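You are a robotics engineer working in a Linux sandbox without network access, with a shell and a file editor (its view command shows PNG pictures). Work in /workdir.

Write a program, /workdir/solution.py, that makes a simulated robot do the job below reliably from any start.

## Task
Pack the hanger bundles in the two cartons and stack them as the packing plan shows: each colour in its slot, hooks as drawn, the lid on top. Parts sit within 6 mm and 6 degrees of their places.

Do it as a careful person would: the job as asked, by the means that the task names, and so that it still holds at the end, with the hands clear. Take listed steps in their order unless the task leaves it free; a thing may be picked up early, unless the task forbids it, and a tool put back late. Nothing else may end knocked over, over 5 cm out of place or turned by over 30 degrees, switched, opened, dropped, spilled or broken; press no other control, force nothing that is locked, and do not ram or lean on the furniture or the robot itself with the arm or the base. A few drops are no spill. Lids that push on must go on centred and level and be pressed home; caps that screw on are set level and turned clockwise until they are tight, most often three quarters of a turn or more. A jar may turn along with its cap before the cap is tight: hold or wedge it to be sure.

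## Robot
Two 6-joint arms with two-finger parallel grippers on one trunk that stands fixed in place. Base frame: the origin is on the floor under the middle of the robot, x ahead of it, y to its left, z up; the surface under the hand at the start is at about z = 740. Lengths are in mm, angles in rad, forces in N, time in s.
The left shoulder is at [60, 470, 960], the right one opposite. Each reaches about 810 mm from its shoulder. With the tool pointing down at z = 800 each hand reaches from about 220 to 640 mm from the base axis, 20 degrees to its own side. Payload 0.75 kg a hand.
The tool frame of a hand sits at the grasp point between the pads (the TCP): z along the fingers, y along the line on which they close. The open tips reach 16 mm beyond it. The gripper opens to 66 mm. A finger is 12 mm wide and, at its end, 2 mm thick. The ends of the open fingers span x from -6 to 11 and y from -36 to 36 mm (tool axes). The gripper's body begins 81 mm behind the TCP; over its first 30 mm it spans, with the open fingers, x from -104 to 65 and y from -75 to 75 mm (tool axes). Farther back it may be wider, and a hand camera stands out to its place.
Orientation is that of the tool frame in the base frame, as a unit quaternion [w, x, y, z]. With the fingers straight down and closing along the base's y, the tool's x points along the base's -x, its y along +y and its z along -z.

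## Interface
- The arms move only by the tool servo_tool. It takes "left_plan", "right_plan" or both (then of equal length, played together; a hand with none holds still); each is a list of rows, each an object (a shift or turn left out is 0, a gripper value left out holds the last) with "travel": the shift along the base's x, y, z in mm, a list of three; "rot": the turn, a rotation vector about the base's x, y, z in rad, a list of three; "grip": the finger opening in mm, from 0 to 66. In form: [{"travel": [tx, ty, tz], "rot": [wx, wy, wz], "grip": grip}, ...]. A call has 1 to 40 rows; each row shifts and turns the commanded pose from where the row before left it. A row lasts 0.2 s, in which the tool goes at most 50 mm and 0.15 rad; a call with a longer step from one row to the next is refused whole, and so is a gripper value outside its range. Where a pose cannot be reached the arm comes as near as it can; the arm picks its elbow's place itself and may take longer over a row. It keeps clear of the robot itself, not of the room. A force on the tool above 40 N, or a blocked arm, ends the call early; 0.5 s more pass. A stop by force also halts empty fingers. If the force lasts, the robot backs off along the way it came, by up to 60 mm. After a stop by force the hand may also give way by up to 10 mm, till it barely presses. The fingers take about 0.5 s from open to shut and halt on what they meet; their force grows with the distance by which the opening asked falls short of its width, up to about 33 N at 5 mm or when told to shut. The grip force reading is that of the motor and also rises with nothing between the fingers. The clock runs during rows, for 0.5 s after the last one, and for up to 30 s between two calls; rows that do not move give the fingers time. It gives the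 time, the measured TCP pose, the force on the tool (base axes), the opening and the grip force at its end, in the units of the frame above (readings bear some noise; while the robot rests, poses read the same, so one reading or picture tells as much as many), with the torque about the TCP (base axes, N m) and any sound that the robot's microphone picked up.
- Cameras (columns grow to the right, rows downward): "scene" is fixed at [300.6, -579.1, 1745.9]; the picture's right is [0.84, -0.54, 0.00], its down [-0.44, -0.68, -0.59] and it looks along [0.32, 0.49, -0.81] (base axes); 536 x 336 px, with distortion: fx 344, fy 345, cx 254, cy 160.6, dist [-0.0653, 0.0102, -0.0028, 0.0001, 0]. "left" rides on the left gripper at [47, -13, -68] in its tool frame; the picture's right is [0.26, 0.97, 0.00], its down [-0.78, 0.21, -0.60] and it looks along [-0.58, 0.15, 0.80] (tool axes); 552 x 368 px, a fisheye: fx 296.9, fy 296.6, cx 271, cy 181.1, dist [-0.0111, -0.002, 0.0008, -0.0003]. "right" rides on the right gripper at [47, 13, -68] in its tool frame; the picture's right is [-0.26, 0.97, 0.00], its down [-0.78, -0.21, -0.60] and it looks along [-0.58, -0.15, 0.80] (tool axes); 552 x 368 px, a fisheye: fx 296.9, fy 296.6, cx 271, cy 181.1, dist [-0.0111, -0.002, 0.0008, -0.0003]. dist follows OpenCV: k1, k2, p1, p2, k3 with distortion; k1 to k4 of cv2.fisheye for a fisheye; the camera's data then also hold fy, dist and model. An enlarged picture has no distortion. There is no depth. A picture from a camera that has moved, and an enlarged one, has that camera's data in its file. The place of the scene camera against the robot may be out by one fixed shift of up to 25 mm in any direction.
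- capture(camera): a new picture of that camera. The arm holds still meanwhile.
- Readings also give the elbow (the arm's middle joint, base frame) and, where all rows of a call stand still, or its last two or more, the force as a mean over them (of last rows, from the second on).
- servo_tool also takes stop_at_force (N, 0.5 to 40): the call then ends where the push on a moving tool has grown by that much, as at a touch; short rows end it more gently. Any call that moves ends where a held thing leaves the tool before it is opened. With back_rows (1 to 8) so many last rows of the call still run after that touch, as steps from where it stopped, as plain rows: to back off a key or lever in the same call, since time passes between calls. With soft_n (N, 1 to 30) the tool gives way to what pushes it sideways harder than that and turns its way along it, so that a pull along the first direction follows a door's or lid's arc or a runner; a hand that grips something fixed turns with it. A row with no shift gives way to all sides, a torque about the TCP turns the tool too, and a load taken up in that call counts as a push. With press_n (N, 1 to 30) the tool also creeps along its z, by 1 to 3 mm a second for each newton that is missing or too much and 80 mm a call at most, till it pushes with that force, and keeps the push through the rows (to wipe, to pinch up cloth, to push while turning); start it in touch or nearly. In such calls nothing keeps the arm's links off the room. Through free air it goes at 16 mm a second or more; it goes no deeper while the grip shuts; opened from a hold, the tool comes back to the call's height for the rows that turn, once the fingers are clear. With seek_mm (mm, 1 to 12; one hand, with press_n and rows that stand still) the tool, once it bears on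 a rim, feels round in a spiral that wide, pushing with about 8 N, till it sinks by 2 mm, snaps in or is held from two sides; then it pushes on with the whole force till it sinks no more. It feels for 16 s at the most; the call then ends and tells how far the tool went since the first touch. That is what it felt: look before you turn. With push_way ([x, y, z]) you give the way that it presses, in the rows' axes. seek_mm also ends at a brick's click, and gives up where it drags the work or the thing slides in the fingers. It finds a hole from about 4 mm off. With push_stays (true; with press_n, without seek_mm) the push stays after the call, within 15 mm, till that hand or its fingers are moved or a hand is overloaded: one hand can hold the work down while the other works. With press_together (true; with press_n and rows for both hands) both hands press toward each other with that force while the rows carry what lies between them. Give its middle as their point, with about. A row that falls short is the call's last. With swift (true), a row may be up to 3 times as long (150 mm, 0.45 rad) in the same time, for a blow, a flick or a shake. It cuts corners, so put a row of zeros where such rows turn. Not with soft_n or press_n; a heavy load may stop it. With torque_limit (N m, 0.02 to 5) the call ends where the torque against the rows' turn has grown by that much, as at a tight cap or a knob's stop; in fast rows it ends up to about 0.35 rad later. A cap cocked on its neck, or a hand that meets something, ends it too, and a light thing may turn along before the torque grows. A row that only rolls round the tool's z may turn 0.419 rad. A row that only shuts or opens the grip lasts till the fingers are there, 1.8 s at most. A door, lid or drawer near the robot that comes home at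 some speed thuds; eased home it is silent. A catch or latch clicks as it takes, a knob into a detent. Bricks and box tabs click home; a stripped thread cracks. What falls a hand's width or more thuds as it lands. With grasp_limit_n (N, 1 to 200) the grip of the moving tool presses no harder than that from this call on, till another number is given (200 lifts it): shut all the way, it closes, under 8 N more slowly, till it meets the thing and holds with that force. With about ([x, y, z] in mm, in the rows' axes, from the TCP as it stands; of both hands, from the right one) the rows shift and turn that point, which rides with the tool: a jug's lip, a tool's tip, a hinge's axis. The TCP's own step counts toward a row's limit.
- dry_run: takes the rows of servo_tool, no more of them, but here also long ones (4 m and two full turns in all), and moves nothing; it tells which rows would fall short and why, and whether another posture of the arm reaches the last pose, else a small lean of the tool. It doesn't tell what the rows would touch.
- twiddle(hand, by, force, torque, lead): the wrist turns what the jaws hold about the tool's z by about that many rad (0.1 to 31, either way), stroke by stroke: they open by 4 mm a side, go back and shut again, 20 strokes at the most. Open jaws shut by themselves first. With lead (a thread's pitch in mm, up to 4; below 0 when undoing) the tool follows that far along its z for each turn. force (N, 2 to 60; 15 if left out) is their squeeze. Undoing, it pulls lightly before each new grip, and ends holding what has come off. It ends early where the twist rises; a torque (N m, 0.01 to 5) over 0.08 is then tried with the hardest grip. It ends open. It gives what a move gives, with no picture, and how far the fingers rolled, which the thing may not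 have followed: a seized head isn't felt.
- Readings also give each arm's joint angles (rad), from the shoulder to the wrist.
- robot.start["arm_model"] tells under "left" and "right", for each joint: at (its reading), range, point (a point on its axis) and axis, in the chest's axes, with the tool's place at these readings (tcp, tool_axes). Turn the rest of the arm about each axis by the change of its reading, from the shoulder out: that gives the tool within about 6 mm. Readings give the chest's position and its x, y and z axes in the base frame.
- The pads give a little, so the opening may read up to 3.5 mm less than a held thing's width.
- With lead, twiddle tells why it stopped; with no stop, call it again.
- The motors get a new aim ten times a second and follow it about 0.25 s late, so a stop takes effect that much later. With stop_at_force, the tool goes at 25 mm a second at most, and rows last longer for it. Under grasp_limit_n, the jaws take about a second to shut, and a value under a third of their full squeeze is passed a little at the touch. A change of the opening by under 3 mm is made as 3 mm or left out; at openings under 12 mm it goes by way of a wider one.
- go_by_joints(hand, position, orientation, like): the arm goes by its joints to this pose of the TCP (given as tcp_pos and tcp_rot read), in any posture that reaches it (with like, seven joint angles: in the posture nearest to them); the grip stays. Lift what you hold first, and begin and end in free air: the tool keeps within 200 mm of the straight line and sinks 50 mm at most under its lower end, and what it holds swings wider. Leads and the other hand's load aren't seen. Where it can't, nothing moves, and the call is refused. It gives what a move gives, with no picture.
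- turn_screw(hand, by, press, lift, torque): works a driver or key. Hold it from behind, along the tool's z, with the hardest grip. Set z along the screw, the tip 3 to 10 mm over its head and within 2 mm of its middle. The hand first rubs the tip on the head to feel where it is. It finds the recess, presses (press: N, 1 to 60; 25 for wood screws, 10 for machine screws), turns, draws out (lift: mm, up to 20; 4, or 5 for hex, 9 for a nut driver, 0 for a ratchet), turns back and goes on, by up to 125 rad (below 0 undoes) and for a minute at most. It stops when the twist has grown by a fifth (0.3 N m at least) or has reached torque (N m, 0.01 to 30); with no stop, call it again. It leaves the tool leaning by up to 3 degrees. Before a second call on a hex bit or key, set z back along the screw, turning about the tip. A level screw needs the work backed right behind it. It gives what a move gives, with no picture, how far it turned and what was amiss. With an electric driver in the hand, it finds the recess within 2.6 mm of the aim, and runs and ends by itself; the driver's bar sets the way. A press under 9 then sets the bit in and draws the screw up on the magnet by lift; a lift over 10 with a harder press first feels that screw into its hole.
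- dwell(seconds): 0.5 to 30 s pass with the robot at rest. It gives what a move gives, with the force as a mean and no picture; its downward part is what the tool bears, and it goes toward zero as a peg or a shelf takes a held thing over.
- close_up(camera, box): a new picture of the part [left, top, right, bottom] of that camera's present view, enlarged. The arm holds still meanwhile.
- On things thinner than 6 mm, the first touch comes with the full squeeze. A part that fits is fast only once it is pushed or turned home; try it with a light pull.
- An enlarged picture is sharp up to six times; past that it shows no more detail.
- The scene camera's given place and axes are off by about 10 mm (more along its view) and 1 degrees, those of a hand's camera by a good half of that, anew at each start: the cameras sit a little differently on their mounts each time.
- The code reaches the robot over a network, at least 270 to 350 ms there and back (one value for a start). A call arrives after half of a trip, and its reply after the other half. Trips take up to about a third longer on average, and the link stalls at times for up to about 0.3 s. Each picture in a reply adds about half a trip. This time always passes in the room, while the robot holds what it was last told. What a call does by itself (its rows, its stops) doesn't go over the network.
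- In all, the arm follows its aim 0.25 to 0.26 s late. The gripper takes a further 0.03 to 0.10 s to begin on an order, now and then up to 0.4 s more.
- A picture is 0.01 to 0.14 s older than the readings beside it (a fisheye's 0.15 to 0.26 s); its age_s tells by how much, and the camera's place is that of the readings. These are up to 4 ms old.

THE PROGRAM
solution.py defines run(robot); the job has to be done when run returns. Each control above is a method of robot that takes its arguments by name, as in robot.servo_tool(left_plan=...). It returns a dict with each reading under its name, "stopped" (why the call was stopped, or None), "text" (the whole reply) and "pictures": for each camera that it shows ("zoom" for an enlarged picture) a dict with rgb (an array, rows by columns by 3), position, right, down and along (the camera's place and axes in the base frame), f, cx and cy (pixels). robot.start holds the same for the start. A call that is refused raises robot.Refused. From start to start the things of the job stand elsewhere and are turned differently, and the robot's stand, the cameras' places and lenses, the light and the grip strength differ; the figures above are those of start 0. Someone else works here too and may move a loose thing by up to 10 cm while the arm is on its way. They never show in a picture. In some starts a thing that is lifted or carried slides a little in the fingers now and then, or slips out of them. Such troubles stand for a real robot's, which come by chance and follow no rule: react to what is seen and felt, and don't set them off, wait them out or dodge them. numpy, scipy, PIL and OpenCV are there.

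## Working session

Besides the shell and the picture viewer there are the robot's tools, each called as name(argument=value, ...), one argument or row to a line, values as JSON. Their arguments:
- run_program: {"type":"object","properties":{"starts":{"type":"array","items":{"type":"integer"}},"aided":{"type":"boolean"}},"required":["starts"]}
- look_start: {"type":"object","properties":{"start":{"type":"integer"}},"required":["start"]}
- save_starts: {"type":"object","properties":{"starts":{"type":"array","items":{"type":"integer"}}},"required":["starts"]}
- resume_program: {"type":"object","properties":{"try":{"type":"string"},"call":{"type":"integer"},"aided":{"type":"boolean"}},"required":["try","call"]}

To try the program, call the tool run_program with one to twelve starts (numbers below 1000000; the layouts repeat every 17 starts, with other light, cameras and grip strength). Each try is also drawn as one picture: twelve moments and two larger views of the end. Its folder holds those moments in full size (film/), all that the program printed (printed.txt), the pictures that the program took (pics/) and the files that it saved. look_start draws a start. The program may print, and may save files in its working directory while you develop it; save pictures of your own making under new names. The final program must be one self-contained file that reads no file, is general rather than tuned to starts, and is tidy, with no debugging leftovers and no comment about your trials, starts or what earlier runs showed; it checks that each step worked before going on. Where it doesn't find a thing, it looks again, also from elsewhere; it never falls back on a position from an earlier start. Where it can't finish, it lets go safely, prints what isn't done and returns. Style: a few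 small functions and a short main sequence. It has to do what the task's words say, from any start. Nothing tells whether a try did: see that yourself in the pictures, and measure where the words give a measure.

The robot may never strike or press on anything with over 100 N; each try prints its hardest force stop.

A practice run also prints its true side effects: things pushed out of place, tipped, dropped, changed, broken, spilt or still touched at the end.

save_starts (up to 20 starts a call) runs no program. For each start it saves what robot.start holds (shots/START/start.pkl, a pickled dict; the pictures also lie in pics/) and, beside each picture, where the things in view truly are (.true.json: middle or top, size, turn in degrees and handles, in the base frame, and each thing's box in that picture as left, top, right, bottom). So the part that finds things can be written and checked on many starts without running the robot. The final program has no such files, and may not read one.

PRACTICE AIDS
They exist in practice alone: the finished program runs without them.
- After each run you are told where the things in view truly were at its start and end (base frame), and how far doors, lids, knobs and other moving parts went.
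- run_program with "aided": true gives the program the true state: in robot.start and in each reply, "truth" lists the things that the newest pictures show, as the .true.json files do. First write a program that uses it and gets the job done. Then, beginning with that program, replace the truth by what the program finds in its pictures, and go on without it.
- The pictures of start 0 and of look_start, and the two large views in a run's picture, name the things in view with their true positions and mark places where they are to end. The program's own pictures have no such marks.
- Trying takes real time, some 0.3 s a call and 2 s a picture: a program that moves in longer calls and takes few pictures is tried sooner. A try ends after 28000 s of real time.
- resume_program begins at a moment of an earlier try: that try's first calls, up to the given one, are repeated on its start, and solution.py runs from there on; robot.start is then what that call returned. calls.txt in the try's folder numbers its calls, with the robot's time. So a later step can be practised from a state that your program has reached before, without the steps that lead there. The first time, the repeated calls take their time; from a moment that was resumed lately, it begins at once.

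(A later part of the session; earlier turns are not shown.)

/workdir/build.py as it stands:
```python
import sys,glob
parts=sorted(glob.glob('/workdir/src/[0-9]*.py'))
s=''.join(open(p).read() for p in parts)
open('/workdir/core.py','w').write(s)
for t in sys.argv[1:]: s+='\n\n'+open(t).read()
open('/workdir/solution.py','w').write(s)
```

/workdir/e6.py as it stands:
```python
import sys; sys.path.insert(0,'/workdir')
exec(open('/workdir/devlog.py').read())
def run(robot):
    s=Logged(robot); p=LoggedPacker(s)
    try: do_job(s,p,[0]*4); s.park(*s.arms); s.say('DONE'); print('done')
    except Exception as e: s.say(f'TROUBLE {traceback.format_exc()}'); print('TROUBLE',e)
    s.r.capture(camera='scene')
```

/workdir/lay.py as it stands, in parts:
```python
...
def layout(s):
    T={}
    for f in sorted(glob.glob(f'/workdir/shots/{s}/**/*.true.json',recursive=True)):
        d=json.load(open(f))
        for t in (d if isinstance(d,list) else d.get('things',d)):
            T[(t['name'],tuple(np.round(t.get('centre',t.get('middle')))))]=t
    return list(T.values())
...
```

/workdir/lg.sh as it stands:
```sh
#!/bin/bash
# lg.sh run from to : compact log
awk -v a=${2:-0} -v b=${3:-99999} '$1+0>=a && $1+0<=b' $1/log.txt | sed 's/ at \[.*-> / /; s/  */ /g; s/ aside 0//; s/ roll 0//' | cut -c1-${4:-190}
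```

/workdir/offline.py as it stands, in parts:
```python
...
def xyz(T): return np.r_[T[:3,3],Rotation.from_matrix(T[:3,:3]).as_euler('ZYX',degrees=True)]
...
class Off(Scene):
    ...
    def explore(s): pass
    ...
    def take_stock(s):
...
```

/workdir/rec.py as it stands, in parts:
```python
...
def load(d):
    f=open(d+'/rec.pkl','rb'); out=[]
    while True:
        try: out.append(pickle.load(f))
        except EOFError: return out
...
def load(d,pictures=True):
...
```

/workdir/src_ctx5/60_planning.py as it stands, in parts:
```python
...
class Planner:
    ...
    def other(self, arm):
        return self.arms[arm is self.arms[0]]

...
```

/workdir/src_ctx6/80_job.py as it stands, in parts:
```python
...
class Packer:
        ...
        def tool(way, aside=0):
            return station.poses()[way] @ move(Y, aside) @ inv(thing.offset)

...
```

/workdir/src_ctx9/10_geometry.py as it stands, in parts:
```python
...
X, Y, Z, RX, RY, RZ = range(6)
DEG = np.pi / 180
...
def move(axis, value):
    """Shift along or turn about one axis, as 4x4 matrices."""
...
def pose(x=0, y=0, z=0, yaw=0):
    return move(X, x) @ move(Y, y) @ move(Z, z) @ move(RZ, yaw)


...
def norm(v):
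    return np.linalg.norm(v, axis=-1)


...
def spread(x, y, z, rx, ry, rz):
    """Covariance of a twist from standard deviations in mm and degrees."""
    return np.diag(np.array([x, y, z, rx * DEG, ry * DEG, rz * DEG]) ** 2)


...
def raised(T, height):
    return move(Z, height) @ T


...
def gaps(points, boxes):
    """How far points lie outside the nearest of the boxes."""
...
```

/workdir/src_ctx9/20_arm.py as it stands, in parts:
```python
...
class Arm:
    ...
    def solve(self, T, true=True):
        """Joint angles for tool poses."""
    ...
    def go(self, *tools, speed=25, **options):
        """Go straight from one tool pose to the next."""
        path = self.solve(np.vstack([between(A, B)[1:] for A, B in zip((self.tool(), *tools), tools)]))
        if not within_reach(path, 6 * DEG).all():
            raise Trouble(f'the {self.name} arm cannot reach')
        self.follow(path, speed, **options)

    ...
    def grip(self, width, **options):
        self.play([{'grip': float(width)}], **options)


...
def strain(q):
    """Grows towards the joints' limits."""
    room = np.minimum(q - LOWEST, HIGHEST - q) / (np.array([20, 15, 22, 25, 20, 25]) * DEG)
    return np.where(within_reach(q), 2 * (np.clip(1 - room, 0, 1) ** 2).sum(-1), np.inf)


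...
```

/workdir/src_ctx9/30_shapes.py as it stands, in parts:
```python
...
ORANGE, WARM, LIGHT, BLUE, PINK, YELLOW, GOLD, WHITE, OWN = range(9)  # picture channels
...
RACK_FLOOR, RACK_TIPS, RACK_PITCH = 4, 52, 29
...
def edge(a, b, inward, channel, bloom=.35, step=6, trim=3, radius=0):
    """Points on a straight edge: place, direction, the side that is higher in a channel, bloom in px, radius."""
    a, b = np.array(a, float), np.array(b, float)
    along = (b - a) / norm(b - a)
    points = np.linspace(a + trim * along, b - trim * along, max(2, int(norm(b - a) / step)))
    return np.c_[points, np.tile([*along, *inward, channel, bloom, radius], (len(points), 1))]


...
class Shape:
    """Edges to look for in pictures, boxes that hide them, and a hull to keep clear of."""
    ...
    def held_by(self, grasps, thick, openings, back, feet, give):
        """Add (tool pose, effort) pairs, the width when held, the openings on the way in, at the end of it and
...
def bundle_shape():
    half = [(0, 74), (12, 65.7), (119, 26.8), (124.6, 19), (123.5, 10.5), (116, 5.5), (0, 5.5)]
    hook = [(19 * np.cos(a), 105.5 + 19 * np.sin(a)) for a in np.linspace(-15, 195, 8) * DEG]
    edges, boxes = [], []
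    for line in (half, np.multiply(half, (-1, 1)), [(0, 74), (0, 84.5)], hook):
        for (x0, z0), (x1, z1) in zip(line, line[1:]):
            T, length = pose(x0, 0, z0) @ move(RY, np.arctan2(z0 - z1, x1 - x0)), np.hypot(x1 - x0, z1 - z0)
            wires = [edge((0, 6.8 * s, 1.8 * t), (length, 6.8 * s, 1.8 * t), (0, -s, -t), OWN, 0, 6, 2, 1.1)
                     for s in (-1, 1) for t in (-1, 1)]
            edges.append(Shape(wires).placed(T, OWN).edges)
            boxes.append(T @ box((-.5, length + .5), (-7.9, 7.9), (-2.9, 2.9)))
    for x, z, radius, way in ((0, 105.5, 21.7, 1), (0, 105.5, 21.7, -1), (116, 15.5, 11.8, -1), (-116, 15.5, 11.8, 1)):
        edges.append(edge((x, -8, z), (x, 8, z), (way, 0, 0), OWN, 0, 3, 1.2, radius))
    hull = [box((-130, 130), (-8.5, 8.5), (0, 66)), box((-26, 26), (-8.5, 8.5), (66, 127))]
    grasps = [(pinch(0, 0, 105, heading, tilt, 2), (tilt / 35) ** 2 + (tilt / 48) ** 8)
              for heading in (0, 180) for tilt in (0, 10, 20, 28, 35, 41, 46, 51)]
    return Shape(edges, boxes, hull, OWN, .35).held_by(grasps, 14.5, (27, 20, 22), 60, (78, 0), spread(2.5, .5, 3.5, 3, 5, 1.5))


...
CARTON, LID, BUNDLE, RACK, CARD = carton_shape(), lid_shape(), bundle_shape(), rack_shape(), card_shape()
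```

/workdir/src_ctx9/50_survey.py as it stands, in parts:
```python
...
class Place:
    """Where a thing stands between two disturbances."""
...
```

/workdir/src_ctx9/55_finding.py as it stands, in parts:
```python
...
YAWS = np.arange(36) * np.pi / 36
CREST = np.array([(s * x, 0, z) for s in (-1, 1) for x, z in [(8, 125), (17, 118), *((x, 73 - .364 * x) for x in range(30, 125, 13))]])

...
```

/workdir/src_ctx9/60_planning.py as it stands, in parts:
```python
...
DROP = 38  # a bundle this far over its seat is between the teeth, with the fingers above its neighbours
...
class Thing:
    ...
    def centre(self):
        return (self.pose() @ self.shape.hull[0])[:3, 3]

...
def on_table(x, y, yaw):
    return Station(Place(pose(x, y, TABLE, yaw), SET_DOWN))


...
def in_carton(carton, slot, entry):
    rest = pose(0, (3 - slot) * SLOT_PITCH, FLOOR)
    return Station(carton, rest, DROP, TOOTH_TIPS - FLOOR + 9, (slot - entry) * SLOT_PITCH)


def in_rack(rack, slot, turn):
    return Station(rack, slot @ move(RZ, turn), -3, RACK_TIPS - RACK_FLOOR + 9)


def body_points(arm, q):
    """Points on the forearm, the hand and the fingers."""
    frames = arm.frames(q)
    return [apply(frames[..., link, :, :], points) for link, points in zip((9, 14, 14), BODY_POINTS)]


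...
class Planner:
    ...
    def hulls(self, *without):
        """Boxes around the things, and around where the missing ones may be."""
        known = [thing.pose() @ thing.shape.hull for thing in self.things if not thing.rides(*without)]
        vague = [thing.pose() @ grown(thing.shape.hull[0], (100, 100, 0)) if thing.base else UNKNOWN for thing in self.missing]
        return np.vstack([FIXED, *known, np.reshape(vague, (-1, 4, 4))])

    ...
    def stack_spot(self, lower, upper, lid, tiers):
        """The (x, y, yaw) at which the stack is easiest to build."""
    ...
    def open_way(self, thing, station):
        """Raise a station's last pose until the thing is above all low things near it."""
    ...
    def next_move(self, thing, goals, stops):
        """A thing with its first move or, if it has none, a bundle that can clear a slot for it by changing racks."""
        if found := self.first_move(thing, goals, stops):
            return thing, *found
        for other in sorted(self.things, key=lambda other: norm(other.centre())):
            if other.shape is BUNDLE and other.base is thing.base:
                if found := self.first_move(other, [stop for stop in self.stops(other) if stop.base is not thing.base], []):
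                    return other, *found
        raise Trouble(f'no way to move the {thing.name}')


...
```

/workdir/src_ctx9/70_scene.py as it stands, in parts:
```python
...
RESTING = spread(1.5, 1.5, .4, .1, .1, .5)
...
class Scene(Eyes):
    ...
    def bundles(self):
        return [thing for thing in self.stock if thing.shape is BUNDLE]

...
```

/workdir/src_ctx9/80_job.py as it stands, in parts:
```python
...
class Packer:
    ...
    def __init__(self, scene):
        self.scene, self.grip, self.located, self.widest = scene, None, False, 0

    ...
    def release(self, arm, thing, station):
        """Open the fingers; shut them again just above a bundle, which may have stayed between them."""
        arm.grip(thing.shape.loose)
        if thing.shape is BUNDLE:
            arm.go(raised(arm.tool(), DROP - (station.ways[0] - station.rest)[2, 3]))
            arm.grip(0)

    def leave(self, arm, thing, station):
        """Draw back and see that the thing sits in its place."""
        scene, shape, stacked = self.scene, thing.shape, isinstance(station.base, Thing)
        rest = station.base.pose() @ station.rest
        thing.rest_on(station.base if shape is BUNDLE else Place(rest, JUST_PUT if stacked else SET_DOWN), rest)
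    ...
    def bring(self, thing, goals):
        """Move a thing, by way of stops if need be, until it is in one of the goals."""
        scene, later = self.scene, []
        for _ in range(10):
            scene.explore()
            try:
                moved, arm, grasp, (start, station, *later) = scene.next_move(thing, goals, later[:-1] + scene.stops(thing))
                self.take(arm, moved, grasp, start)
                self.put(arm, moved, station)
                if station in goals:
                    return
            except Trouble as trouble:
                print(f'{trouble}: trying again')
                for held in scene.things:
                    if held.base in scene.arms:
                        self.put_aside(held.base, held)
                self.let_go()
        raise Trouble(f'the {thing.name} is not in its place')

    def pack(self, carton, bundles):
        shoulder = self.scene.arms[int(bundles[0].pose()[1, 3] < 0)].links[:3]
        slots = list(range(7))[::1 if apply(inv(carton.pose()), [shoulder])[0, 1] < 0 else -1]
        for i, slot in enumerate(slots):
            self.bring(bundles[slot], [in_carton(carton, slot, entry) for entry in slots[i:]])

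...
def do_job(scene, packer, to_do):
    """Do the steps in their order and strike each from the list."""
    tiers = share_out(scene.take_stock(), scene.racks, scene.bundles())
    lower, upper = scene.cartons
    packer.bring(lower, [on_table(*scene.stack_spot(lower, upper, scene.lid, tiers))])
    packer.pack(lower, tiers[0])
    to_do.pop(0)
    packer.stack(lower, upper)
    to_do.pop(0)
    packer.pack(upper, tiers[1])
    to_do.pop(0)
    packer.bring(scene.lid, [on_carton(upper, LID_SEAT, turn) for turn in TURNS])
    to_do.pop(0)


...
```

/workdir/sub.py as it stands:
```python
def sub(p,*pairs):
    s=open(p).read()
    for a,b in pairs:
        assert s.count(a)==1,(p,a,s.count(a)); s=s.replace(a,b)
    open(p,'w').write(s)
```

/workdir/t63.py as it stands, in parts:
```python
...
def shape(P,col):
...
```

```bash
cd /workdir; ./lg.sh runs/017_start37 140 260 170 | grep -v "try" | head -40; grep "try lower" runs/017_start37/log.txt | grep "+low" | head -3; ./lg.sh runs/022_start47 70 130 170 | head -30
```

```text
143 346 after |l +low 0.69/64 v[1.4] |s +low 0.85/284 v[0.8]
143 346 lower moved [-0.9 0.0 0.0 -0.0 0.1 -0.1] err [0.4 -0.4 -0.0] yaw 0.5 tilt 0/0.1 low 740/740
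143 346 gold bundle: right tilt 20 GOAL [385. 2. 791. 90.]
159 386 test |r v[8.1] |s +gol 0.55/74 v[1.6] |l +gol 0.40/66 v[1.3] |l +gol 0.44/84 v[0.9]
159 386 gold moved [1.9 5.9 -0.1 3.1 -1.0 1.3] err [0.1 -0.4 -0.3] yaw -0.9 tilt 2/3.4 low 908/910
160 386 over |r +low 0.98/82 v[1.2]
160 386 lower moved [-0.2 -0.8 -0.1 -0.0 -0.1 -0.0] err [0.5 0.5 0.1] yaw 0.5 tilt 0/0.0 low 740/740
160 386 over w 13.7 err [1.1 2.3 0.2] yaw 0.2 tilt 2/0.7 low 908/910
170 399 down19 from [0.2 1.1 0.7] to [-1.7 -1.3 0.4 -0.2 -0.1 0.1] w 13.7 f [2.6, -0.5, 4.2] err [10.8 4.6 3.1] yaw 1.5 tilt 11/0.3 low 771/791
173 402 after err [3.0 0.7 32.6] yaw 2.5 tilt 18/0.0 low 749/753 {'gold': 6, 'yellow': 1}
173 402 gold bundle: right tilt 20 GOAL [361. 1. 791. 90.]
179 414 !! SLID 13.9 15.0 err [-1.1 0.5 -5.5] yaw 0.2 tilt 3/0.7 low 871/883
181 414 held |r -low 0.20/43! v[8.1] |s +gol 0.60/109 v[1.6]
181 414 gold moved [-2.4 2.7 -3.3 1.3 1.7 0.5] err [-0.6 -1.0 -1.2] yaw -0.3 tilt 3/2.8 low 872/878
191 438 test |r -low 0.15/42!! v[8.2] |s -low 0.33/55!!! +gol 0.59/79 v[1.6] |l -low 0.18/97!!!! -gol 0.29/50 v[1.6] |l -low 0.21/95!!!!! -gol 0.32/61 v[1.6] |l -low 0.23
191 438 gold moved [6.1 0.1 0.5 0.4 -1.6 1.6] err [-2.4 -2.1 -1.6] yaw -2.4 tilt 2/1.5 low 906/909
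193 438 over |r -low 0.15/61! v[2.1] |s -low 0.29/79!! v[2.1]
193 438 lower moved [-0.0 0.0 0.1 -0.0 -0.0 0.0] err [12.7 0.1 0.0] yaw 1.5 tilt 0/0.0 low 740/740
193 438 over w 15.0 err [-0.5 -1.4 -2.5] yaw -0.7 tilt 2/0.3 low 906/911
193 438 !!! RECOVER the lower carton is not seen where it should be width 15.0 err [-0.5 -1.4 -2.5] yaw -0.7 tilt 2/0.3 low 906/911
200 457 test |r -low 0.17/53!!! v[8.2] |s +gol 0.56/102 v[1.6] |l +gol 0.58/95 v[1.0]
200 457 gold moved [-2.2 -1.1 -1.9 -0.8 0.9 -0.5] err [-0.3 -0.4 0.5] yaw 0.2 tilt 2/1.2 low 883/884
200 457 over w 15.0 err [-1.0 -0.7 -1.8] yaw -0.1 tilt 2/0.2 low 883/888
204 463 !! STANDS19 from [0.4 0.9 0.6] to [-2.8 -4.1 39.4 -0.9 -0.1 0.2] w 15.0 f [-0.5, -8.7, 17.0] err [-0.3 0.3 -1.9] yaw -0.2 tilt 1/0.9 low 790/793
205 465 !! SLID 0 15.0 err [-0.2 0.4 -2.1] yaw 0.1 tilt 1/1.1 low 878/880
207 465 over |r -low 0.18/59!!!! v[8.2] |s +gol 0.59/107 v[1.6]
207 465 gold moved [0.3 2.1 -2.1 0.5 -0.2 0.1] err [-0.3 -0.6 1.0] yaw 0.0 tilt 1/1.5 low 878/878
207 465 over w 15.0 err [-0.3 -0.6 1.0] yaw 0.0 tilt 1/1.5 low 878/878
213 475 down19 from [0.7 0.8 0.2] to [-0.4 -0.1 0.6 -0.3 -0.0 0.3] w 15.0 f [-1.4, -0.6, 3.7] err [0.3 -0.2 -0.1] yaw 0.7 tilt 0/0.3 low 754/755
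216 478 after err [-23.5 -7.7 62.5] yaw 2.0 tilt 6/0.0 low 803/744 {'gold': 3, 'white': 2}
217 480 !!! lose lower carton
219 483 |s
220 483 |s
222 490 |l
222 490 gold bundle: right tilt 20 GOAL [360. 15. 791. 92.]
227 503 held w 0.0 err [-61.9 40.5 -8.3] yaw -6.2 tilt 45/0.3 low 744/744
227 503 !!! RECOVER the gold bundle is not in the hand width 0.0 err [-61.9 40.5 -8.3] yaw -6.2 tilt 45/0.3 low 744/744
233 508 !!! believed [ 349.3 -317.9 744. 93.2 0. -0.3] lies [([382.0, 6.0, 849.0], 93.0, 18, [749.0, 949.0]), ([312.0, -383.0, 799.0], 87.0, 45, [744.0, 854.0])]
233 508 TROUBLE Traceback (most recent call last):
222  490     try lower carton [310.8  14.1 740.1  91.6]  +low 0.88/310
 70 178 after |r +low 0.78/98 v[1.1]
 70 178 lower moved [0.8 0.6 -0.2 0.0 -0.0 -0.1] err [-0.3 -0.4 0.2] yaw 0.1 tilt 0/0.0 low 740/740
 70 178 blue bundle: right tilt 28 GOAL [454. 4. 791. -90.] aside -49
 77 190 !! SLID !83/20 err [1.2 0.8 0.3] yaw -0.5 tilt 1/0.6 low 887/887
 85 209 over |r -low 0.07/8! v[12.7 3.6] |l -low 0.20/69!! +blu 0.74/164 v[1.4 6.2] |l -low 0.25/89!!! +blu 0.65/130 v[1.0 10.8]
 85 209 blue moved [-4.6 3.2 0.6 0.9 1.1 0.3] err [1.6 0.1 0.4] yaw -0.4 tilt 1/0.8 low 907/907
 85 209 lower moved [0.0 0.0 0.2 -0.0 0.0 0.0] err [9.5 66.5 0.0] yaw 0.1 tilt 0/0.0 low 740/740
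 85 209 !!! ASIDE the lower carton is not seen where it should be err [1.6 0.1 0.4] yaw -0.4 tilt 1/0.8 low 907/907
 92 230 over |r v[12.8] |l +blu 0.72/123 v[2.1]
 92 230 blue moved [1.3 6.3 -2.3 2.5 -1.1 -0.5] err [-0.3 -0.5 -0.9] yaw -0.8 tilt 2/3.1 low 888/888
 92 230 over w 13.4 err [-0.3 -0.5 -0.9] yaw -0.8 tilt 2/3.1 low 888/888
 97 242 wiggled() to [-0.7 -0.6 -0.5 -0.1 0.1 0.3] f [-8.9, -7.2, -1.8] err [-1.2 -0.3 -1.2] yaw -0.5 tilt 1/0.2 low 784/787
100 247 down19 from [0.8 1.1 0.5] to [-1.0 -0.8 3.8 -0.3 0.2 0.1] w 13.4 f [0.9, -0.6, 4.4] err [-0.1 0.5 -0.5] yaw -1.2 tilt 1/0.4 low 744/745
101 247 !! SLID 89/94 82/86 89/96 !94/32 err [-0.1 0.5 -0.5] yaw -1.2 tilt 1/0.4 low 744/745
101 247 !! NOT IN
107 266 over |r v[12.7] |l +blu 0.57/123 v[2.0]
107 266 blue moved [3.6 -2.6 3.9 -0.3 -1.0 -0.1] err [-2.7 0.4 1.1] yaw -1.2 tilt 1/1.2 low 891/890
107 266 over w 13.4 err [-2.7 0.4 1.1] yaw -1.2 tilt 1/1.2 low 891/890
114 280 wiggled() to [-0.5 -1.0 -0.1 0.1 0.1 0.1] f [-9.4, -5.6, -2.6] err [-2.5 0.3 1.5] yaw -0.2 tilt 1/0.1 low 787/787
117 284 down19 from [0.5 1.1 0.3] to [-0.6 -0.5 2.4 -0.0 0.1 0.0] w 13.4 f [2.1, 0.8, 4.0] err [-1.3 0.7 0.9] yaw -0.2 tilt 1/0.1 low 744/743
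118 284 in 96/91 97/97 94/78
123 291 after 2 calls err [-1.9 -0.8 0.3] yaw -0.2 tilt 0/0.0 low 744/744
123 291 !!! RECOVER the lower carton is not seen where it should be widths [65.9, 0.0]
124 293 !!! lose lower carton
126 297 |s
126 297 try lower carton [447.1 -3.8 740. -89.8] +low 0.96/283
127 297 blue bundle: right tilt 41 GOAL [520. -4. 791. -90.] aside -49
```

```bash
cd /workdir; cat > /tmp/ed.py <<'EOF'
from sub import sub
sub('src/30_shapes.py',
("""    half = [(0, 74), (12, 65.7), (119, 26.8), (124.6, 19), (123.5, 10.5), (116, 5.5), (0, 5.5)]
    hook = [(19 * np.cos(a), 105.5 + 19 * np.sin(a)) for a in np.linspace(-15, 195, 8) * DEG]
    edges, boxes = [], []
    for line in (half, np.multiply(half, (-1, 1)), [(0, 74), (0, 84.5)], hook):
""","""    half = [(0, 74), (12.7, 65.4), (120.5, 23.3), (126, 15.8), (124.5, 8), (117, 4.2)]
    loop = half + [(-x, z) for x, z in half[::-1]] + [(0, 84.5)]
    hook = [(18.7 * np.cos(a), 106.2 + 18.7 * np.sin(a)) for a in np.linspace(195, -15, 8) * DEG]
    edges, boxes = [], []
    for line in (loop, hook):
"""),
("""            wires = [edge((0, 6.8 * s, 1.8 * t), (length, 6.8 * s, 1.8 * t), (0, -s, -t), OWN, 0, 6, 2, 1.1)
""","""            wires = [edge((0, 5.7 * s + .6 * t, t), (length, 5.7 * s + .6 * t, t), (0, -s, -t), OWN, 0, 6, 2, 2.2)
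"""),
("(-7.9, 7.9), (-2.9, 2.9)","(-7.9, 7.9), (-3.2, 3.2)"),
("((0, 105.5, 21.7, 1), (0, 105.5, 21.7, -1), (116, 15.5, 11.8, -1), (-116, 15.5, 11.8, 1))","((0, 106.2, 22, 1), (0, 106.2, 22, -1), (116.8, 14.7, 12.5, -1), (-116.8, 14.7, 12.5, 1))"),
("""    return Shape(edges, boxes, hull, OWN, .35).held_by(grasps, 14.5, (27, 20, 22), 60, (78, 0), spread(2.5, .5, 3.5, 3, 5, 1.5))
""","""    shape = Shape(edges, boxes, hull, OWN, .35)
    return shape.held_by(grasps, 14.5, (27, 20, 22), 60, (78, 0), spread(2.5, .4, 3.5, 3, 5, .8))
"""))
sub('src/55_finding.py',("73 - .364 * x","73.5 - .39 * x"))
sub('src/60_planning.py',
("slot @ move(RZ, turn), -3, RACK_TIPS","slot @ move(RZ, turn), 4, RACK_TIPS"),
("if other.shape is BUNDLE and other.base is thing.base:","if other.shape is BUNDLE and other.base is thing.base and other is not thing:"))
sub('src/80_job.py',
("""        \"\"\"Open the fingers; shut them again just above a bundle, which may have stayed between them.\"\"\"
        arm.grip(thing.shape.loose)
        if thing.shape is BUNDLE:
            arm.go(raised(arm.tool(), DROP - (station.ways[0] - station.rest)[2, 3]))
            arm.grip(0)
""","""        \"\"\"Open the fingers; shut them again just above a bundle, which may have stayed between them.\"\"\"
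        racked = thing.shape is BUNDLE and station.base.shape is RACK
        if racked:
            arm.go(raised(arm.tool(), -7), speed=8)
        arm.grip(thing.shape.loose)
        if racked:
            arm.go(raised(arm.tool(), DROP + 3))
        if thing.shape is BUNDLE:
            arm.grip(0)
"""))
EOF
PYTHONPATH=. python3 /tmp/ed.py; grep -n "DROP" src/*.py
```

```text
src/60_planning.py:12:DROP = 38  # a bundle this far over its seat is between the teeth, with the fingers above its neighbours
src/60_planning.py:59:    return Station(carton, rest, DROP, TOOTH_TIPS - FLOOR + 9, (slot - entry) * SLOT_PITCH)
src/80_job.py:135:            arm.go(raised(arm.tool(), DROP + 3))
```

```bash
cd /workdir; cat > /tmp/ed.py <<'EOF'
from sub import sub
sub('src/80_job.py',
("""        racked = thing.shape is BUNDLE and station.base.shape is RACK
        if racked:
            arm.go(raised(arm.tool(), -7), speed=8)
        arm.grip(thing.shape.loose)
        if racked:
            arm.go(raised(arm.tool(), DROP + 3))
        if thing.shape is BUNDLE:
            arm.grip(0)
""","""        racked = thing.shape is BUNDLE and station.base.shape is RACK
        if racked:
            arm.go(raised(arm.tool(), -7), speed=8)
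        arm.grip(thing.shape.loose)
        if thing.shape is BUNDLE:
            arm.go(raised(arm.tool(), (DROP + 3) * racked))
            arm.grip(0)
"""),
("self.scene, self.grip, self.located, self.widest = scene, None, False, 0","self.scene, self.spot, self.grip, self.located, self.widest = scene, None, None, False, 0"),
("""            scene.explore()
            try:
""","""            scene.explore()
            self.put_back(scene.cartons[0])
            try:
"""),
("""    def pack(self, carton, bundles):
""","""    def stand(self, carton, spot):
        self.spot = None
        self.bring(carton, [spot])
        self.spot = spot

    def put_back(self, carton):
        \"\"\"Return a carton that was moved off the stack's spot while still empty.\"\"\"
        empty = not any(thing.base is carton for thing in self.scene.things)
        if self.spot and empty and norm((carton.pose() - self.spot.poses()[0])[:3, 3]) > 25:
            self.stand(carton, self.spot)

    def pack(self, carton, bundles):
"""),
("packer.bring(lower, [on_table(*scene.stack_spot(lower, upper, scene.lid, tiers))])","packer.stand(lower, on_table(*scene.stack_spot(lower, upper, scene.lid, tiers)))"))
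EOF
PYTHONPATH=. python3 /tmp/ed.py; python3 build.py; cat > t70.py <<'EOF'
from offline import *
import rec
R_=rec.load('runs/022_start58'); notes=[(n,kw) for n,name,kw,r in R_ if name=='note' and kw[0]=='view' and n<=772]
n,kw=notes[-1]; print(n,[ (a,xyz(T)[:4].round()) for a,T in kw[8]][:6])
class R: start=pickle.load(open('shots/7/start.pkl','rb'))
s=Off(R); s.L=layout(7); s.take_stock()
poses=kw[8]
for t,(a,T) in zip(s.stock[:6],poses): t.base=Place(T,RESTING); t.offset=np.eye(4)
for t,(a,T) in zip(s.stock[6:],poses[6:]): t.base=Place(T,RESTING); t.offset=np.eye(4); t.name=a; t.colour=a.split()[0]
up=max(s.cartons,key=lambda c:c.pose()[2,3]); b=[t for t in s.stock[6:] if t.pose()[2,3]<748][0]; print(b.name,xyz(b.pose()),xyz(up.pose()))
arm=s.arms[1]
for slot in (0,6):
    st=s.open_way(b,in_carton(up,slot,slot)); w=st.poses(); print(slot,[xyz(x)[:3] for x in w])
    for g in BUNDLE.grasps:
        q=arm.solve(np.vstack([w@g,[w[0]@g@BUNDLE.back]]))
        if q[:,2].min()>15*DEG and q[:,4].max()<2.3: print(f'{np.degrees(np.arccos(-g[2,2])):.0f}',(q[:,2]/DEG).round(),(q[:,4]/DEG).round(),strain(q),[gaps(p,s.hulls(b)).min().round() for p in body_points(arm,q)[:2]])
EOF
OMP_NUM_THREADS=1 python3 t70.py
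```

```text
767 [('lower carton', array([ 639., -225.,  740., -172.])), ('upper carton', array([ 638., -225.,  884., -171.])), ('lid', array([602., 215., 740.,  89.])), ('packing plan', array([748., 331., 742., -98.])), ('rack', array([353., 161., 740., 100.])), ('rack', array([ 351., -278.,  740.,   84.]))]
white bundle [353.4 160.9 744.  -80.3   0.    0.1] [ 637.9 -224.8  883.6 -171.4    0.     0.1]
0 [array([ 648.8, -297.1,  934.7]), array([ 648.8, -297.1,  958.7]), array([ 648.8, -297. , 1054.7])]
41 [67. 62. 27. 71.] [49. 53. 79. 53.] [ 0.  0. inf  0.] [np.float32(112.0), np.float32(29.0)]
46 [74. 69. 44. 79.] [40. 44. 65. 44.] [0.  0.  0.4 0. ] [np.float32(110.0), np.float32(20.0)]
51 [80. 76. 54. 87.] [32. 36. 55. 35.] [0.1 0.  0.  0. ] [np.float32(110.0), np.float32(12.0)]
6 [array([ 626.9, -152.4,  934.6]), array([ 626.9, -152.4,  958.6]), array([ 626.9, -152.2, 1054.6])]
51 [63. 59. 23. 71.] [44. 48. 72. 47.] [ 0.  0. inf  0.] [np.float32(103.0), np.float32(12.0)]
```

```bash
cd /workdir; cat > /tmp/ed.py <<'EOF'
from sub import sub
sub('src/80_job.py',
("""        shoulder = self.scene.arms[int(bundles[0].pose()[1, 3] < 0)].links[:3]
""","""        \"\"\"Fill the slots towards the arm that serves them; a bundle may come in over a nearer, empty one.\"\"\"
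        shoulder = min((arm.links[:3] for arm in self.scene.arms),
                       key=lambda point: 2 * norm(point - carton.centre()) + norm(point - bundles[0].centre()))
"""))
EOF
PYTHONPATH=. python3 /tmp/ed.py; python3 build.py; export OMP_NUM_THREADS=1; (timeout 560 python3 offline.py 7 7 7 7 0 1 2 3 4 5 6 -j3 > /tmp/o1.txt 2>&1 &) ; timeout 560 python3 offline.py 8 9 10 11 12 13 14 15 16 -j3 > /tmp/o2.txt 2>&1; sleep 20; uniq -c /tmp/o1.txt | tail -40;  uniq -c /tmp/o2.txt | tail -30
```

```text
      1    no way white L5
      1 7 ok 34s rows 2723 calls 409 moves 24
      1    no way white L5
      1 7 ok 22s rows 2762 calls 421 moves 25
      1    no way white L5
      1 7 ok 19s rows 2622 calls 410 moves 24
      1    no way white L5
      1 7 ok 19s rows 2623 calls 408 moves 24
      1 0 ok 23s rows 1980 calls 302 moves 19
      1 1 ok 23s rows 2124 calls 328 moves 20
      1 2 ok 20s rows 2000 calls 291 moves 18
      1 3 ok 24s rows 1993 calls 278 moves 17
      1 4 ok 19s rows 1875 calls 278 moves 17
      1 8 ok 24s rows 2025 calls 289 moves 18
      1 9 ok 23s rows 2069 calls 317 moves 19
      1 10 ok 29s rows 1773 calls 278 moves 17
      1 11 ok 23s rows 2053 calls 291 moves 18
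      1 12 ok 22s rows 1774 calls 278 moves 17
      1 13 ok 25s rows 2038 calls 301 moves 19
      1 14 ok 21s rows 1790 calls 278 moves 17
      1 15 ok 23s rows 1972 calls 277 moves 17
      1 16 ok 18s rows 1761 calls 278 moves 17
```

```bash
cd /workdir; sleep 20; tail -3 /tmp/o1.txt; python3 build.py e6.py
```

```text
4 ok 19s rows 1875 calls 278 moves 17
5 ok 24s rows 2013 calls 316 moves 19
6 ok 24s rows 2047 calls 309 moves 19
```

run_program(
  starts=[75,64,51,52,53,54,55,56],
  aided=true,
)

```text
start 75: the program ran to its end; ended at 1236 s after 656 calls; force stops 0; side effects: none; picture: runs/023_start75/film.png
truly, at the start (base frame, mm): yellow banded carton middle [660.0, -105.0, 816.0], turned 11.0 degrees; green banded carton middle [689.0, -475.0, 816.0], turned -145.0 degrees; carton lid middle [597.0, 217.0, 765.0], turned -91.0 degrees; gold hanger bundle middle [316.0, -274.0, 808.0], turned -96.0 degrees; gold hanger bundle middle [319.0, 158.0, 808.0], turned -80.0 degrees; white hanger bundle middle [402.0, -283.0, 808.0], turned -96.0 degrees; white hanger bundle middle [405.0, 173.0, 808.0], turned 100.0 degrees; pink hanger bundle middle [262.0, 148.0, 808.0], turned -80.0 degrees; blue hanger bundle middle [258.0, -269.0, 808.0], turned -96.0 degrees; blue hanger bundle middle [373.0, -280.0, 808.0], turned -96.0 degrees; white hanger bundle middle [348.0, 163.0, 808.0], turned -80.0 degrees; pink hanger bundle middle [431.0, -286.0, 808.0], turned -96.0 degrees; pink hanger bundle middle [434.0, 177.0, 808.0], turned -80.0 degrees; gold hanger bundle middle [291.0, 153.0, 808.0], turned 100.0 degrees; gold hanger bundle middle [345.0, -277.0, 808.0], turned 84.0 degrees; blue hanger bundle middle [377.0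, 168.0, 808.0], turned -80.0 degrees
truly, at the end (base frame, mm): yellow banded carton middle [629.0, -230.0, 816.0], turned -171.0 degrees; green banded carton middle [629.0, -230.0, 960.0], turned -171.0 degrees; carton lid middle [628.0, -229.0, 1039.0], turned 9.0 degrees; bundle holder middle [345.0, -277.0, 766.0], turned -96.0 degrees
done

start 64: the program ran to its end; ended at 1304 s after 687 calls; force stops 0; side effects: none; picture: runs/023_start64/film.png
truly, at the start (base frame, mm): yellow banded carton middle [583.0, -12.0, 816.0], turned -174.0 degrees; green banded carton middle [780.0, -328.0, 816.0], turned 30.0 degrees; carton lid middle [641.0, 287.0, 765.0], turned -90.0 degrees; gold hanger bundle middle [410.0, -335.0, 808.0], turned -84.0 degrees; gold hanger bundle middle [382.0, 299.0, 808.0], turned -92.0 degrees; white hanger bundle middle [497.0, -326.0, 808.0], turned -84.0 degrees; white hanger bundle middle [469.0, 296.0, 808.0], turned 88.0 degrees; pink hanger bundle middle [324.0, 301.0, 808.0], turned -92.0 degrees; blue hanger bundle middle [353.0, -341.0, 808.0], turned -84.0 degrees; blue hanger bundle middle [468.0, -329.0, 808.0], turned -84.0 degrees; white hanger bundle middle [411.0, 298.0, 808.0], turned -92.0 degrees; pink hanger bundle middle [526.0, -323.0, 808.0], turned -84.0 degrees; pink hanger bundle middle [498.0, 295.0, 808.0], turned -92.0 degrees; gold hanger bundle middle [353.0, 300.0, 808.0], turned 88.0 degrees; gold hanger bundle middle [439.0, -332.0, 808.0], turned 96.0 degrees; blue hanger bundle middle [440.0, 297.0, 808.0], turned -92.0 degrees
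truly, at the end (base frame, mm): yellow banded carton middle [380.0, 3.0, 816.0], turned -90.0 degrees; green banded carton middle [381.0, 3.0, 960.0], turned -90.0 degrees; carton lid middle [380.0, 3.0, 1039.0], turned -90.0 degrees; bundle holder middle [411.0, 298.0, 766.0], turned -92.0 degrees; bundle holder middle [439.0, -332.0, 766.0], turned -84.0 degrees
the blue bundle has slid in the fingers: trying again
the gold bundle is not seen where it should be: trying again
done

start 51: the program ran to its end; ended at 1110 s after 618 calls; force stops 0; side effects: none; picture: runs/023_start51/film.png
truly, at the start (base frame, mm): yellow banded carton middle [590.0, 69.0, 816.0], turned -27.0 degrees; green banded carton middle [794.0, -288.0, 816.0], turned 55.0 degrees; carton lid middle [690.0, 390.0, 765.0], turned -90.0 degrees; gold hanger bundle middle [427.0, -243.0, 808.0], turned -86.0 degrees; gold hanger bundle middle [415.0, 412.0, 808.0], turned -100.0 degrees; white hanger bundle middle [514.0, -236.0, 808.0], turned -86.0 degrees; white hanger bundle middle [501.0, 397.0, 808.0], turned 80.0 degrees; pink hanger bundle middle [358.0, 422.0, 808.0], turned -100.0 degrees; blue hanger bundle middle [369.0, -248.0, 808.0], turned -86.0 degrees; blue hanger bundle middle [485.0, -239.0, 808.0], turned -86.0 degrees; white hanger bundle middle [444.0, 407.0, 808.0], turned -100.0 degrees; pink hanger bundle middle [543.0, -234.0, 808.0], turned -86.0 degrees; pink hanger bundle middle [530.0, 392.0, 808.0], turned -100.0 degrees; gold hanger bundle middle [387.0, 417.0, 808.0], turned 80.0 degrees; gold hanger bundle middle [456.0, -241.0, 808.0], turned 94.0 degrees; blue hanger bundle middle [473.0, 402.0, 808.0], turned -100.0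 degrees
truly, at the end (base frame, mm): yellow banded carton middle [401.0, 62.0, 816.0], turned -90.0 degrees; green banded carton middle [401.0, 62.0, 960.0], turned -90.0 degrees; carton lid middle [401.0, 62.0, 1039.0], turned -91.0 degrees; bundle holder middle [444.0, 407.0, 766.0], turned -100.0 degrees
the upper carton is not seen where it should be: trying again
the blue bundle has slid in the fingers: trying again
done

start 52: the program ran to its end; ended at 1563 s after 821 calls; force stops 0; side effects: none; picture: runs/023_start52/film.png
truly, at the start (base frame, mm): yellow banded carton middle [410.0, -49.0, 816.0], turned 1.0 degrees; green banded carton middle [675.0, -346.0, 816.0], turned 66.0 degrees; carton lid middle [646.0, 253.0, 765.0], turned -95.0 degrees; gold hanger bundle middle [352.0, -350.0, 808.0], turned -91.0 degrees; gold hanger bundle middle [364.0, 233.0, 808.0], turned -95.0 degrees; white hanger bundle middle [439.0, -352.0, 808.0], turned -91.0 degrees; white hanger bundle middle [450.0, 225.0, 808.0], turned 85.0 degrees; pink hanger bundle middle [306.0, 238.0, 808.0], turned -95.0 degrees; blue hanger bundle middle [294.0, -349.0, 808.0], turned -91.0 degrees; blue hanger bundle middle [410.0, -351.0, 808.0], turned -91.0 degrees; white hanger bundle middle [393.0, 230.0, 808.0], turned -95.0 degrees; pink hanger bundle middle [468.0, -352.0, 808.0], turned -91.0 degrees; pink hanger bundle middle [479.0, 223.0, 808.0], turned -95.0 degrees; gold hanger bundle middle [335.0, 235.0, 808.0], turned 85.0 degrees; gold hanger bundle middle [381.0, -350.0, 808.0], turned 89.0 degrees; blue hanger bundle middle [422.0, 228.0, 808.0], turned -95.0 degrees
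truly, at the end (base frame, mm): yellow banded carton middle [347.0, -64.0, 816.0], turned -88.0 degrees; green banded carton middle [347.0, -63.0, 960.0], turned -88.0 degrees; carton lid middle [348.0, -64.0, 1039.0], turned -88.0 degrees; bundle holder middle [381.0, -350.0, 766.0], turned -91.0 degrees
the gold bundle does not go in: trying again
the gold bundle does not go in: trying again
the upper carton is not seen where it should be: trying again
done

start 53: the program ran to its end; ended at 1154 s after 604 calls; force stops 0; side effects: none; picture: runs/023_start53/film.png
truly, at the start (base frame, mm): yellow banded carton middle [460.0, 22.0, 816.0], turned 168.0 degrees; green banded carton middle [752.0, -280.0, 816.0], turned 154.0 degrees; carton lid middle [589.0, 387.0, 765.0], turned -91.0 degrees; gold hanger bundle middle [352.0, -293.0, 808.0], turned -90.0 degrees; gold hanger bundle middle [311.0, 397.0, 808.0], turned -82.0 degrees; white hanger bundle middle [439.0, -294.0, 808.0], turned -90.0 degrees; white hanger bundle middle [397.0, 410.0, 808.0], turned 98.0 degrees; pink hanger bundle middle [253.0, 388.0, 808.0], turned -82.0 degrees; blue hanger bundle middle [294.0, -293.0, 808.0], turned -90.0 degrees; blue hanger bundle middle [410.0, -293.0, 808.0], turned -90.0 degrees; white hanger bundle middle [339.0, 401.0, 808.0], turned -82.0 degrees; pink hanger bundle middle [468.0, -294.0, 808.0], turned -90.0 degrees; pink hanger bundle middle [426.0, 414.0, 808.0], turned -82.0 degrees; gold hanger bundle middle [282.0, 393.0, 808.0], turned 98.0 degrees; gold hanger bundle middle [381.0, -293.0, 808.0], turned 90.0 degrees; blue hanger bundle middle [368.0, 406.0, 808.0], turned -82.0 degrees
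truly, at the end (base frame, mm): yellow banded carton middle [311.0, 52.0, 816.0], turned 91.0 degrees; green banded carton middle [311.0, 51.0, 960.0], turned 91.0 degrees; carton lid middle [311.0, 53.0, 1039.0], turned -89.0 degrees; bundle holder middle [339.0, 401.0, 766.0], turned -82.0 degrees; bundle holder middle [381.0, -293.0, 766.0], turned -90.0 degrees
done

start 54: the program ran to its end; ended at 1081 s after 554 calls; force stops 0; side effects: none; picture: runs/023_start54/film.png
truly, at the start (base frame, mm): yellow banded carton middle [456.0, 11.0, 816.0], turned -171.0 degrees; green banded carton middle [615.0, -340.0, 816.0], turned -103.0 degrees; carton lid middle [605.0, 307.0, 765.0], turned -96.0 degrees; gold hanger bundle middle [320.0, -321.0, 808.0], turned -85.0 degrees; gold hanger bundle middle [318.0, 327.0, 808.0], turned -100.0 degrees; white hanger bundle middle [407.0, -313.0, 808.0], turned -85.0 degrees; white hanger bundle middle [404.0, 311.0, 808.0], turned 80.0 degrees; pink hanger bundle middle [261.0, 337.0, 808.0], turned -100.0 degrees; blue hanger bundle middle [262.0, -326.0, 808.0], turned -85.0 degrees; blue hanger bundle middle [378.0, -316.0, 808.0], turned -85.0 degrees; white hanger bundle middle [347.0, 321.0, 808.0], turned -100.0 degrees; pink hanger bundle middle [436.0, -310.0, 808.0], turned -85.0 degrees; pink hanger bundle middle [432.0, 306.0, 808.0], turned -100.0 degrees; gold hanger bundle middle [290.0, 332.0, 808.0], turned 80.0 degrees; gold hanger bundle middle [349.0, -318.0, 808.0], turned 95.0 degrees; blue hanger bundle middle [375.0, 316.0, 808.0], turned -100.0 degrees
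truly, at the end (base frame, mm): yellow banded carton middle [311.0, 18.0, 816.0], turned 91.0 degrees; green banded carton middle [311.0, 17.0, 960.0], turned 91.0 degrees; carton lid middle [312.0, 19.0, 1039.0], turned -89.0 degrees; bundle holder middle [349.0, -318.0, 766.0], turned -85.0 degrees; bundle holder middle [347.0, 321.0, 766.0], turned -100.0 degrees
the left arm was stopped: stopped in row 6 (left hand): the held thing left the tool; the commanded pose is now the measured one: trying again
the gold bundle has slid in the fingers: trying again
done

start 55: the program ran to its end; ended at 1240 s after 615 calls; force stops 0; side effects: none; picture: runs/023_start55/film.png
truly, at the start (base frame, mm): yellow banded carton middle [584.0, 103.0, 816.0], turned -2.0 degrees; green banded carton middle [753.0, -178.0, 816.0], turned -77.0 degrees; carton lid middle [704.0, 407.0, 765.0], turned -82.0 degrees; gold hanger bundle middle [430.0, -251.0, 808.0], turned -83.0 degrees; gold hanger bundle middle [417.0, 370.0, 808.0], turned -94.0 degrees; white hanger bundle middle [517.0, -241.0, 808.0], turned -83.0 degrees; white hanger bundle middle [504.0, 363.0, 808.0], turned 86.0 degrees; pink hanger bundle middle [359.0, 374.0, 808.0], turned -94.0 degrees; blue hanger bundle middle [373.0, -258.0, 808.0], turned -83.0 degrees; blue hanger bundle middle [488.0, -244.0, 808.0], turned -83.0 degrees; white hanger bundle middle [446.0, 367.0, 808.0], turned -94.0 degrees; pink hanger bundle middle [545.0, -238.0, 808.0], turned -83.0 degrees; pink hanger bundle middle [533.0, 361.0, 808.0], turned -94.0 degrees; gold hanger bundle middle [388.0, 372.0, 808.0], turned 86.0 degrees; gold hanger bundle middle [459.0, -248.0, 808.0], turned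 97.0 degrees; blue hanger bundle middle [475.0, 365.0, 808.0], turned -94.0 degrees
truly, at the end (base frame, mm): yellow banded carton middle [407.0, 50.0, 816.0], turned -90.0 degrees; green banded carton middle [408.0, 51.0, 960.0], turned -90.0 degrees; carton lid middle [409.0, 51.0, 1039.0], turned -90.0 degrees
done

start 56: the program ran to its end; ended at 1128 s after 599 calls; force stops 0; side effects: none; picture: runs/023_start56/film.png
truly, at the start (base frame, mm): yellow banded carton middle [484.0, -94.0, 816.0], turned -21.0 degrees; green banded carton middle [687.0, -405.0, 816.0], turned 172.0 degrees; carton lid middle [586.0, 222.0, 765.0], turned -87.0 degrees; gold hanger bundle middle [369.0, -380.0, 808.0], turned -89.0 degrees; gold hanger bundle middle [327.0, 204.0, 808.0], turned -89.0 degrees; white hanger bundle middle [456.0, -379.0, 808.0], turned -89.0 degrees; white hanger bundle middle [414.0, 205.0, 808.0], turned 91.0 degrees; pink hanger bundle middle [269.0, 203.0, 808.0], turned -89.0 degrees; blue hanger bundle middle [311.0, -381.0, 808.0], turned -89.0 degrees; blue hanger bundle middle [427.0, -380.0, 808.0], turned -89.0 degrees; white hanger bundle middle [356.0, 204.0, 808.0], turned -89.0 degrees; pink hanger bundle middle [485.0, -379.0, 808.0], turned -89.0 degrees; pink hanger bundle middle [443.0, 205.0, 808.0], turned -89.0 degrees; gold hanger bundle middle [298.0, 203.0, 808.0], turned 91.0 degrees; gold hanger bundle middle [398.0, -380.0, 808.0], turned 91.0 degrees; blue hanger bundle middle [385.0, 204.0, 808.0], turned -89.0 degrees
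truly, at the end (base frame, mm): yellow banded carton middle [327.0, -91.0, 816.0], turned -89.0 degrees; green banded carton middle [326.0, -90.0, 960.0], turned -89.0 degrees; carton lid middle [325.0, -89.0, 1039.0], turned -89.0 degrees; bundle holder middle [398.0, -380.0, 766.0], turned -89.0 degrees
done
```

```bash
cd /workdir; for d in runs/023_*; do echo "== $d"; grep -E "BAD|SURVEY" $d/log.txt | cut -c1-150; grep -E "!!" $d/log.txt | grep -v "|" | awk '{print $4}' | sort | uniq -c | tr '\n' ' '; echo; grep -E "after [0-9]+ calls" $d/log.txt | sed 's/.*calls //' | awk '{gsub(/[\[\]]/,""); if ($1!="err") {n++; next}; e=sqrt($2*$2+$3*$3+$4*$4); if(e>m)m=e; y=$6<0?-$6:$6; if(y>my)my=y; split($8,a,"/"); if(a[1]>t)t=a[1]; k++} END{print k,"seen",n,"unlisted; max err",m,"yaw",my,"tilt",t}'; done
```

```text
== runs/023_start51
 53  147 SURVEY views [14, 10] worst 1.5 bad 0 plan True hooks {0: 15} cpu 18
      1 ASIDE       2 RECOVER       4 SLID       1 lose 
15 seen  unlisted; max err 26.021 yaw 0.9 tilt 
== runs/023_start52
 70  204 SURVEY views [15, 13] worst 1.0 bad 0 plan True hooks {0: 12} cpu 62
      2 ASIDE       8 NOT       3 RECOVER       8 SLID       1 STANDS19       1 lose 
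18 seen  unlisted; max err 25.1058 yaw 0.8 tilt 
== runs/023_start53
 67  183 SURVEY views [18, 12] worst 1.2 bad 0 plan True hooks {0: 30} cpu 28
      4 NOT       1 SHOVED       5 SLID 
13 seen 1 unlisted; max err 3.36601 yaw 0.4 tilt 
== runs/023_start54
 54  151 SURVEY views [11, 13] worst 1.4 bad 0 plan True hooks {0: 20} cpu 21
      2 ASIDE       2 NOT       2 RECOVER       5 SLID       1 lose 
14 seen 1 unlisted; max err 2.87228 yaw 0.8 tilt 
== runs/023_start55
 80  219 SURVEY views [19, 12] worst 1.2 bad 0 plan True hooks {0: 26, 3.141592653589793: 1} cpu 59
      3 NOT       7 SLID       1 STANDS19 
15 seen  unlisted; max err 24.3257 yaw 0.5 tilt 
== runs/023_start56
 57  167 SURVEY views [13, 10] worst 1.4 bad 0 plan True hooks {0: 18} cpu 44
      4 NOT       2 SLID       2 STANDS19 
16 seen  unlisted; max err 23.2418 yaw 0.3 tilt 
== runs/023_start64
 49  123 SURVEY views [11, 10] worst 1.2 bad 0 plan True hooks {0: 14} cpu 21
      2 ASIDE       1 NOT       2 RECOVER      12 SLID 
17 seen  unlisted; max err 25.2478 yaw 1.1 tilt 
== runs/023_start75
 56  158 SURVEY views [13, 10] worst 1.2 bad 0 plan True hooks {0: 18, 3.141592653589793: 1} cpu 30
      1 NOT       1 STANDS19 
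17 seen 1 unlisted; max err 4.24264 yaw 0.9 tilt 
```

```bash
cd /workdir; for d in runs/023_start{64,52,54,51}; do echo "== $d"; grep -E "!!!|STANDS|SHOVED|HANGS" $d/log.txt | grep -v "|" | cut -c1-210; done
```

```text
== runs/023_start64
 86  187 !!! ASIDE the blue bundle has slid in the fingers err [0.2 0.5 -1.1] yaw 0.6 tilt 2/1.8 low 897/900
108  235 !!! RECOVER the blue bundle has slid in the fingers widths [66.0, 0.0]
299  584 !!! ASIDE the gold bundle is not seen where it should be err [3.9 0.5 4.2] yaw -0.9 tilt 1/3.7 low 908/900
320  627 !!! RECOVER the gold bundle is not seen where it should be widths [66.0, 0.0]
== runs/023_start52
134  312   !! STANDS19 from [1.9 2.4 7.1] to [-4.3 7.8 12.3 1.3 1.1 -0.4] w 12.9 f [4.3, 2.0, 17.7] err [1.3 -1.5 4.2] yaw 0.1 tilt 0/1.7 low 807/802
327  646 !!! ASIDE the gold bundle does not go in err [0.4 -0.3 0.0] yaw 0.1 tilt 1/0.2 low 908/908
353  698 !!! RECOVER the gold bundle does not go in widths [66.1, 0.0]
414  811 !!! ASIDE the gold bundle does not go in err [3.2 0.0 5.4] yaw -1.2 tilt 6/0.6 low 905/912
437  861 !!! RECOVER the gold bundle does not go in widths [66.1, 0.0]
492  951 !!! RECOVER the upper carton is not seen where it should be widths [66.1, 30.4]
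492  951 !!! lose upper carton
== runs/023_start54
 67  176 !!! ASIDE the left arm was stopped: stopped in row 6 (left hand): the held thing left the tool; the commanded pose is now the measured one err [-22.7 -3.9 -52.9] yaw 12.4 tilt 0/0.4 low 740/792
 67  176 !!! RECOVER the left arm was stopped: stopped in row 6 (left hand): the held thing left the tool; the commanded pose is now the measured one widths [0.0, 66.1]
 69  179 !!! lose lower carton
123  273 !!! ASIDE the gold bundle has slid in the fingers err [-0.3 0.3 0.5] yaw 0.2 tilt 11/10.2 low 883/894
140  301 !!! RECOVER the gold bundle has slid in the fingers widths [65.4, 0.0]
== runs/023_start51
281  529 !!! RECOVER the upper carton is not seen where it should be widths [65.6, 30.0]
282  531 !!! lose upper carton
417  765 !!! ASIDE the blue bundle has slid in the fingers err [0.8 1.8 -0.7] yaw -0.9 tilt 1/0.1 low 1048/1049
434  794 !!! RECOVER the blue bundle has slid in the fingers widths [0.0, 65.6]
```

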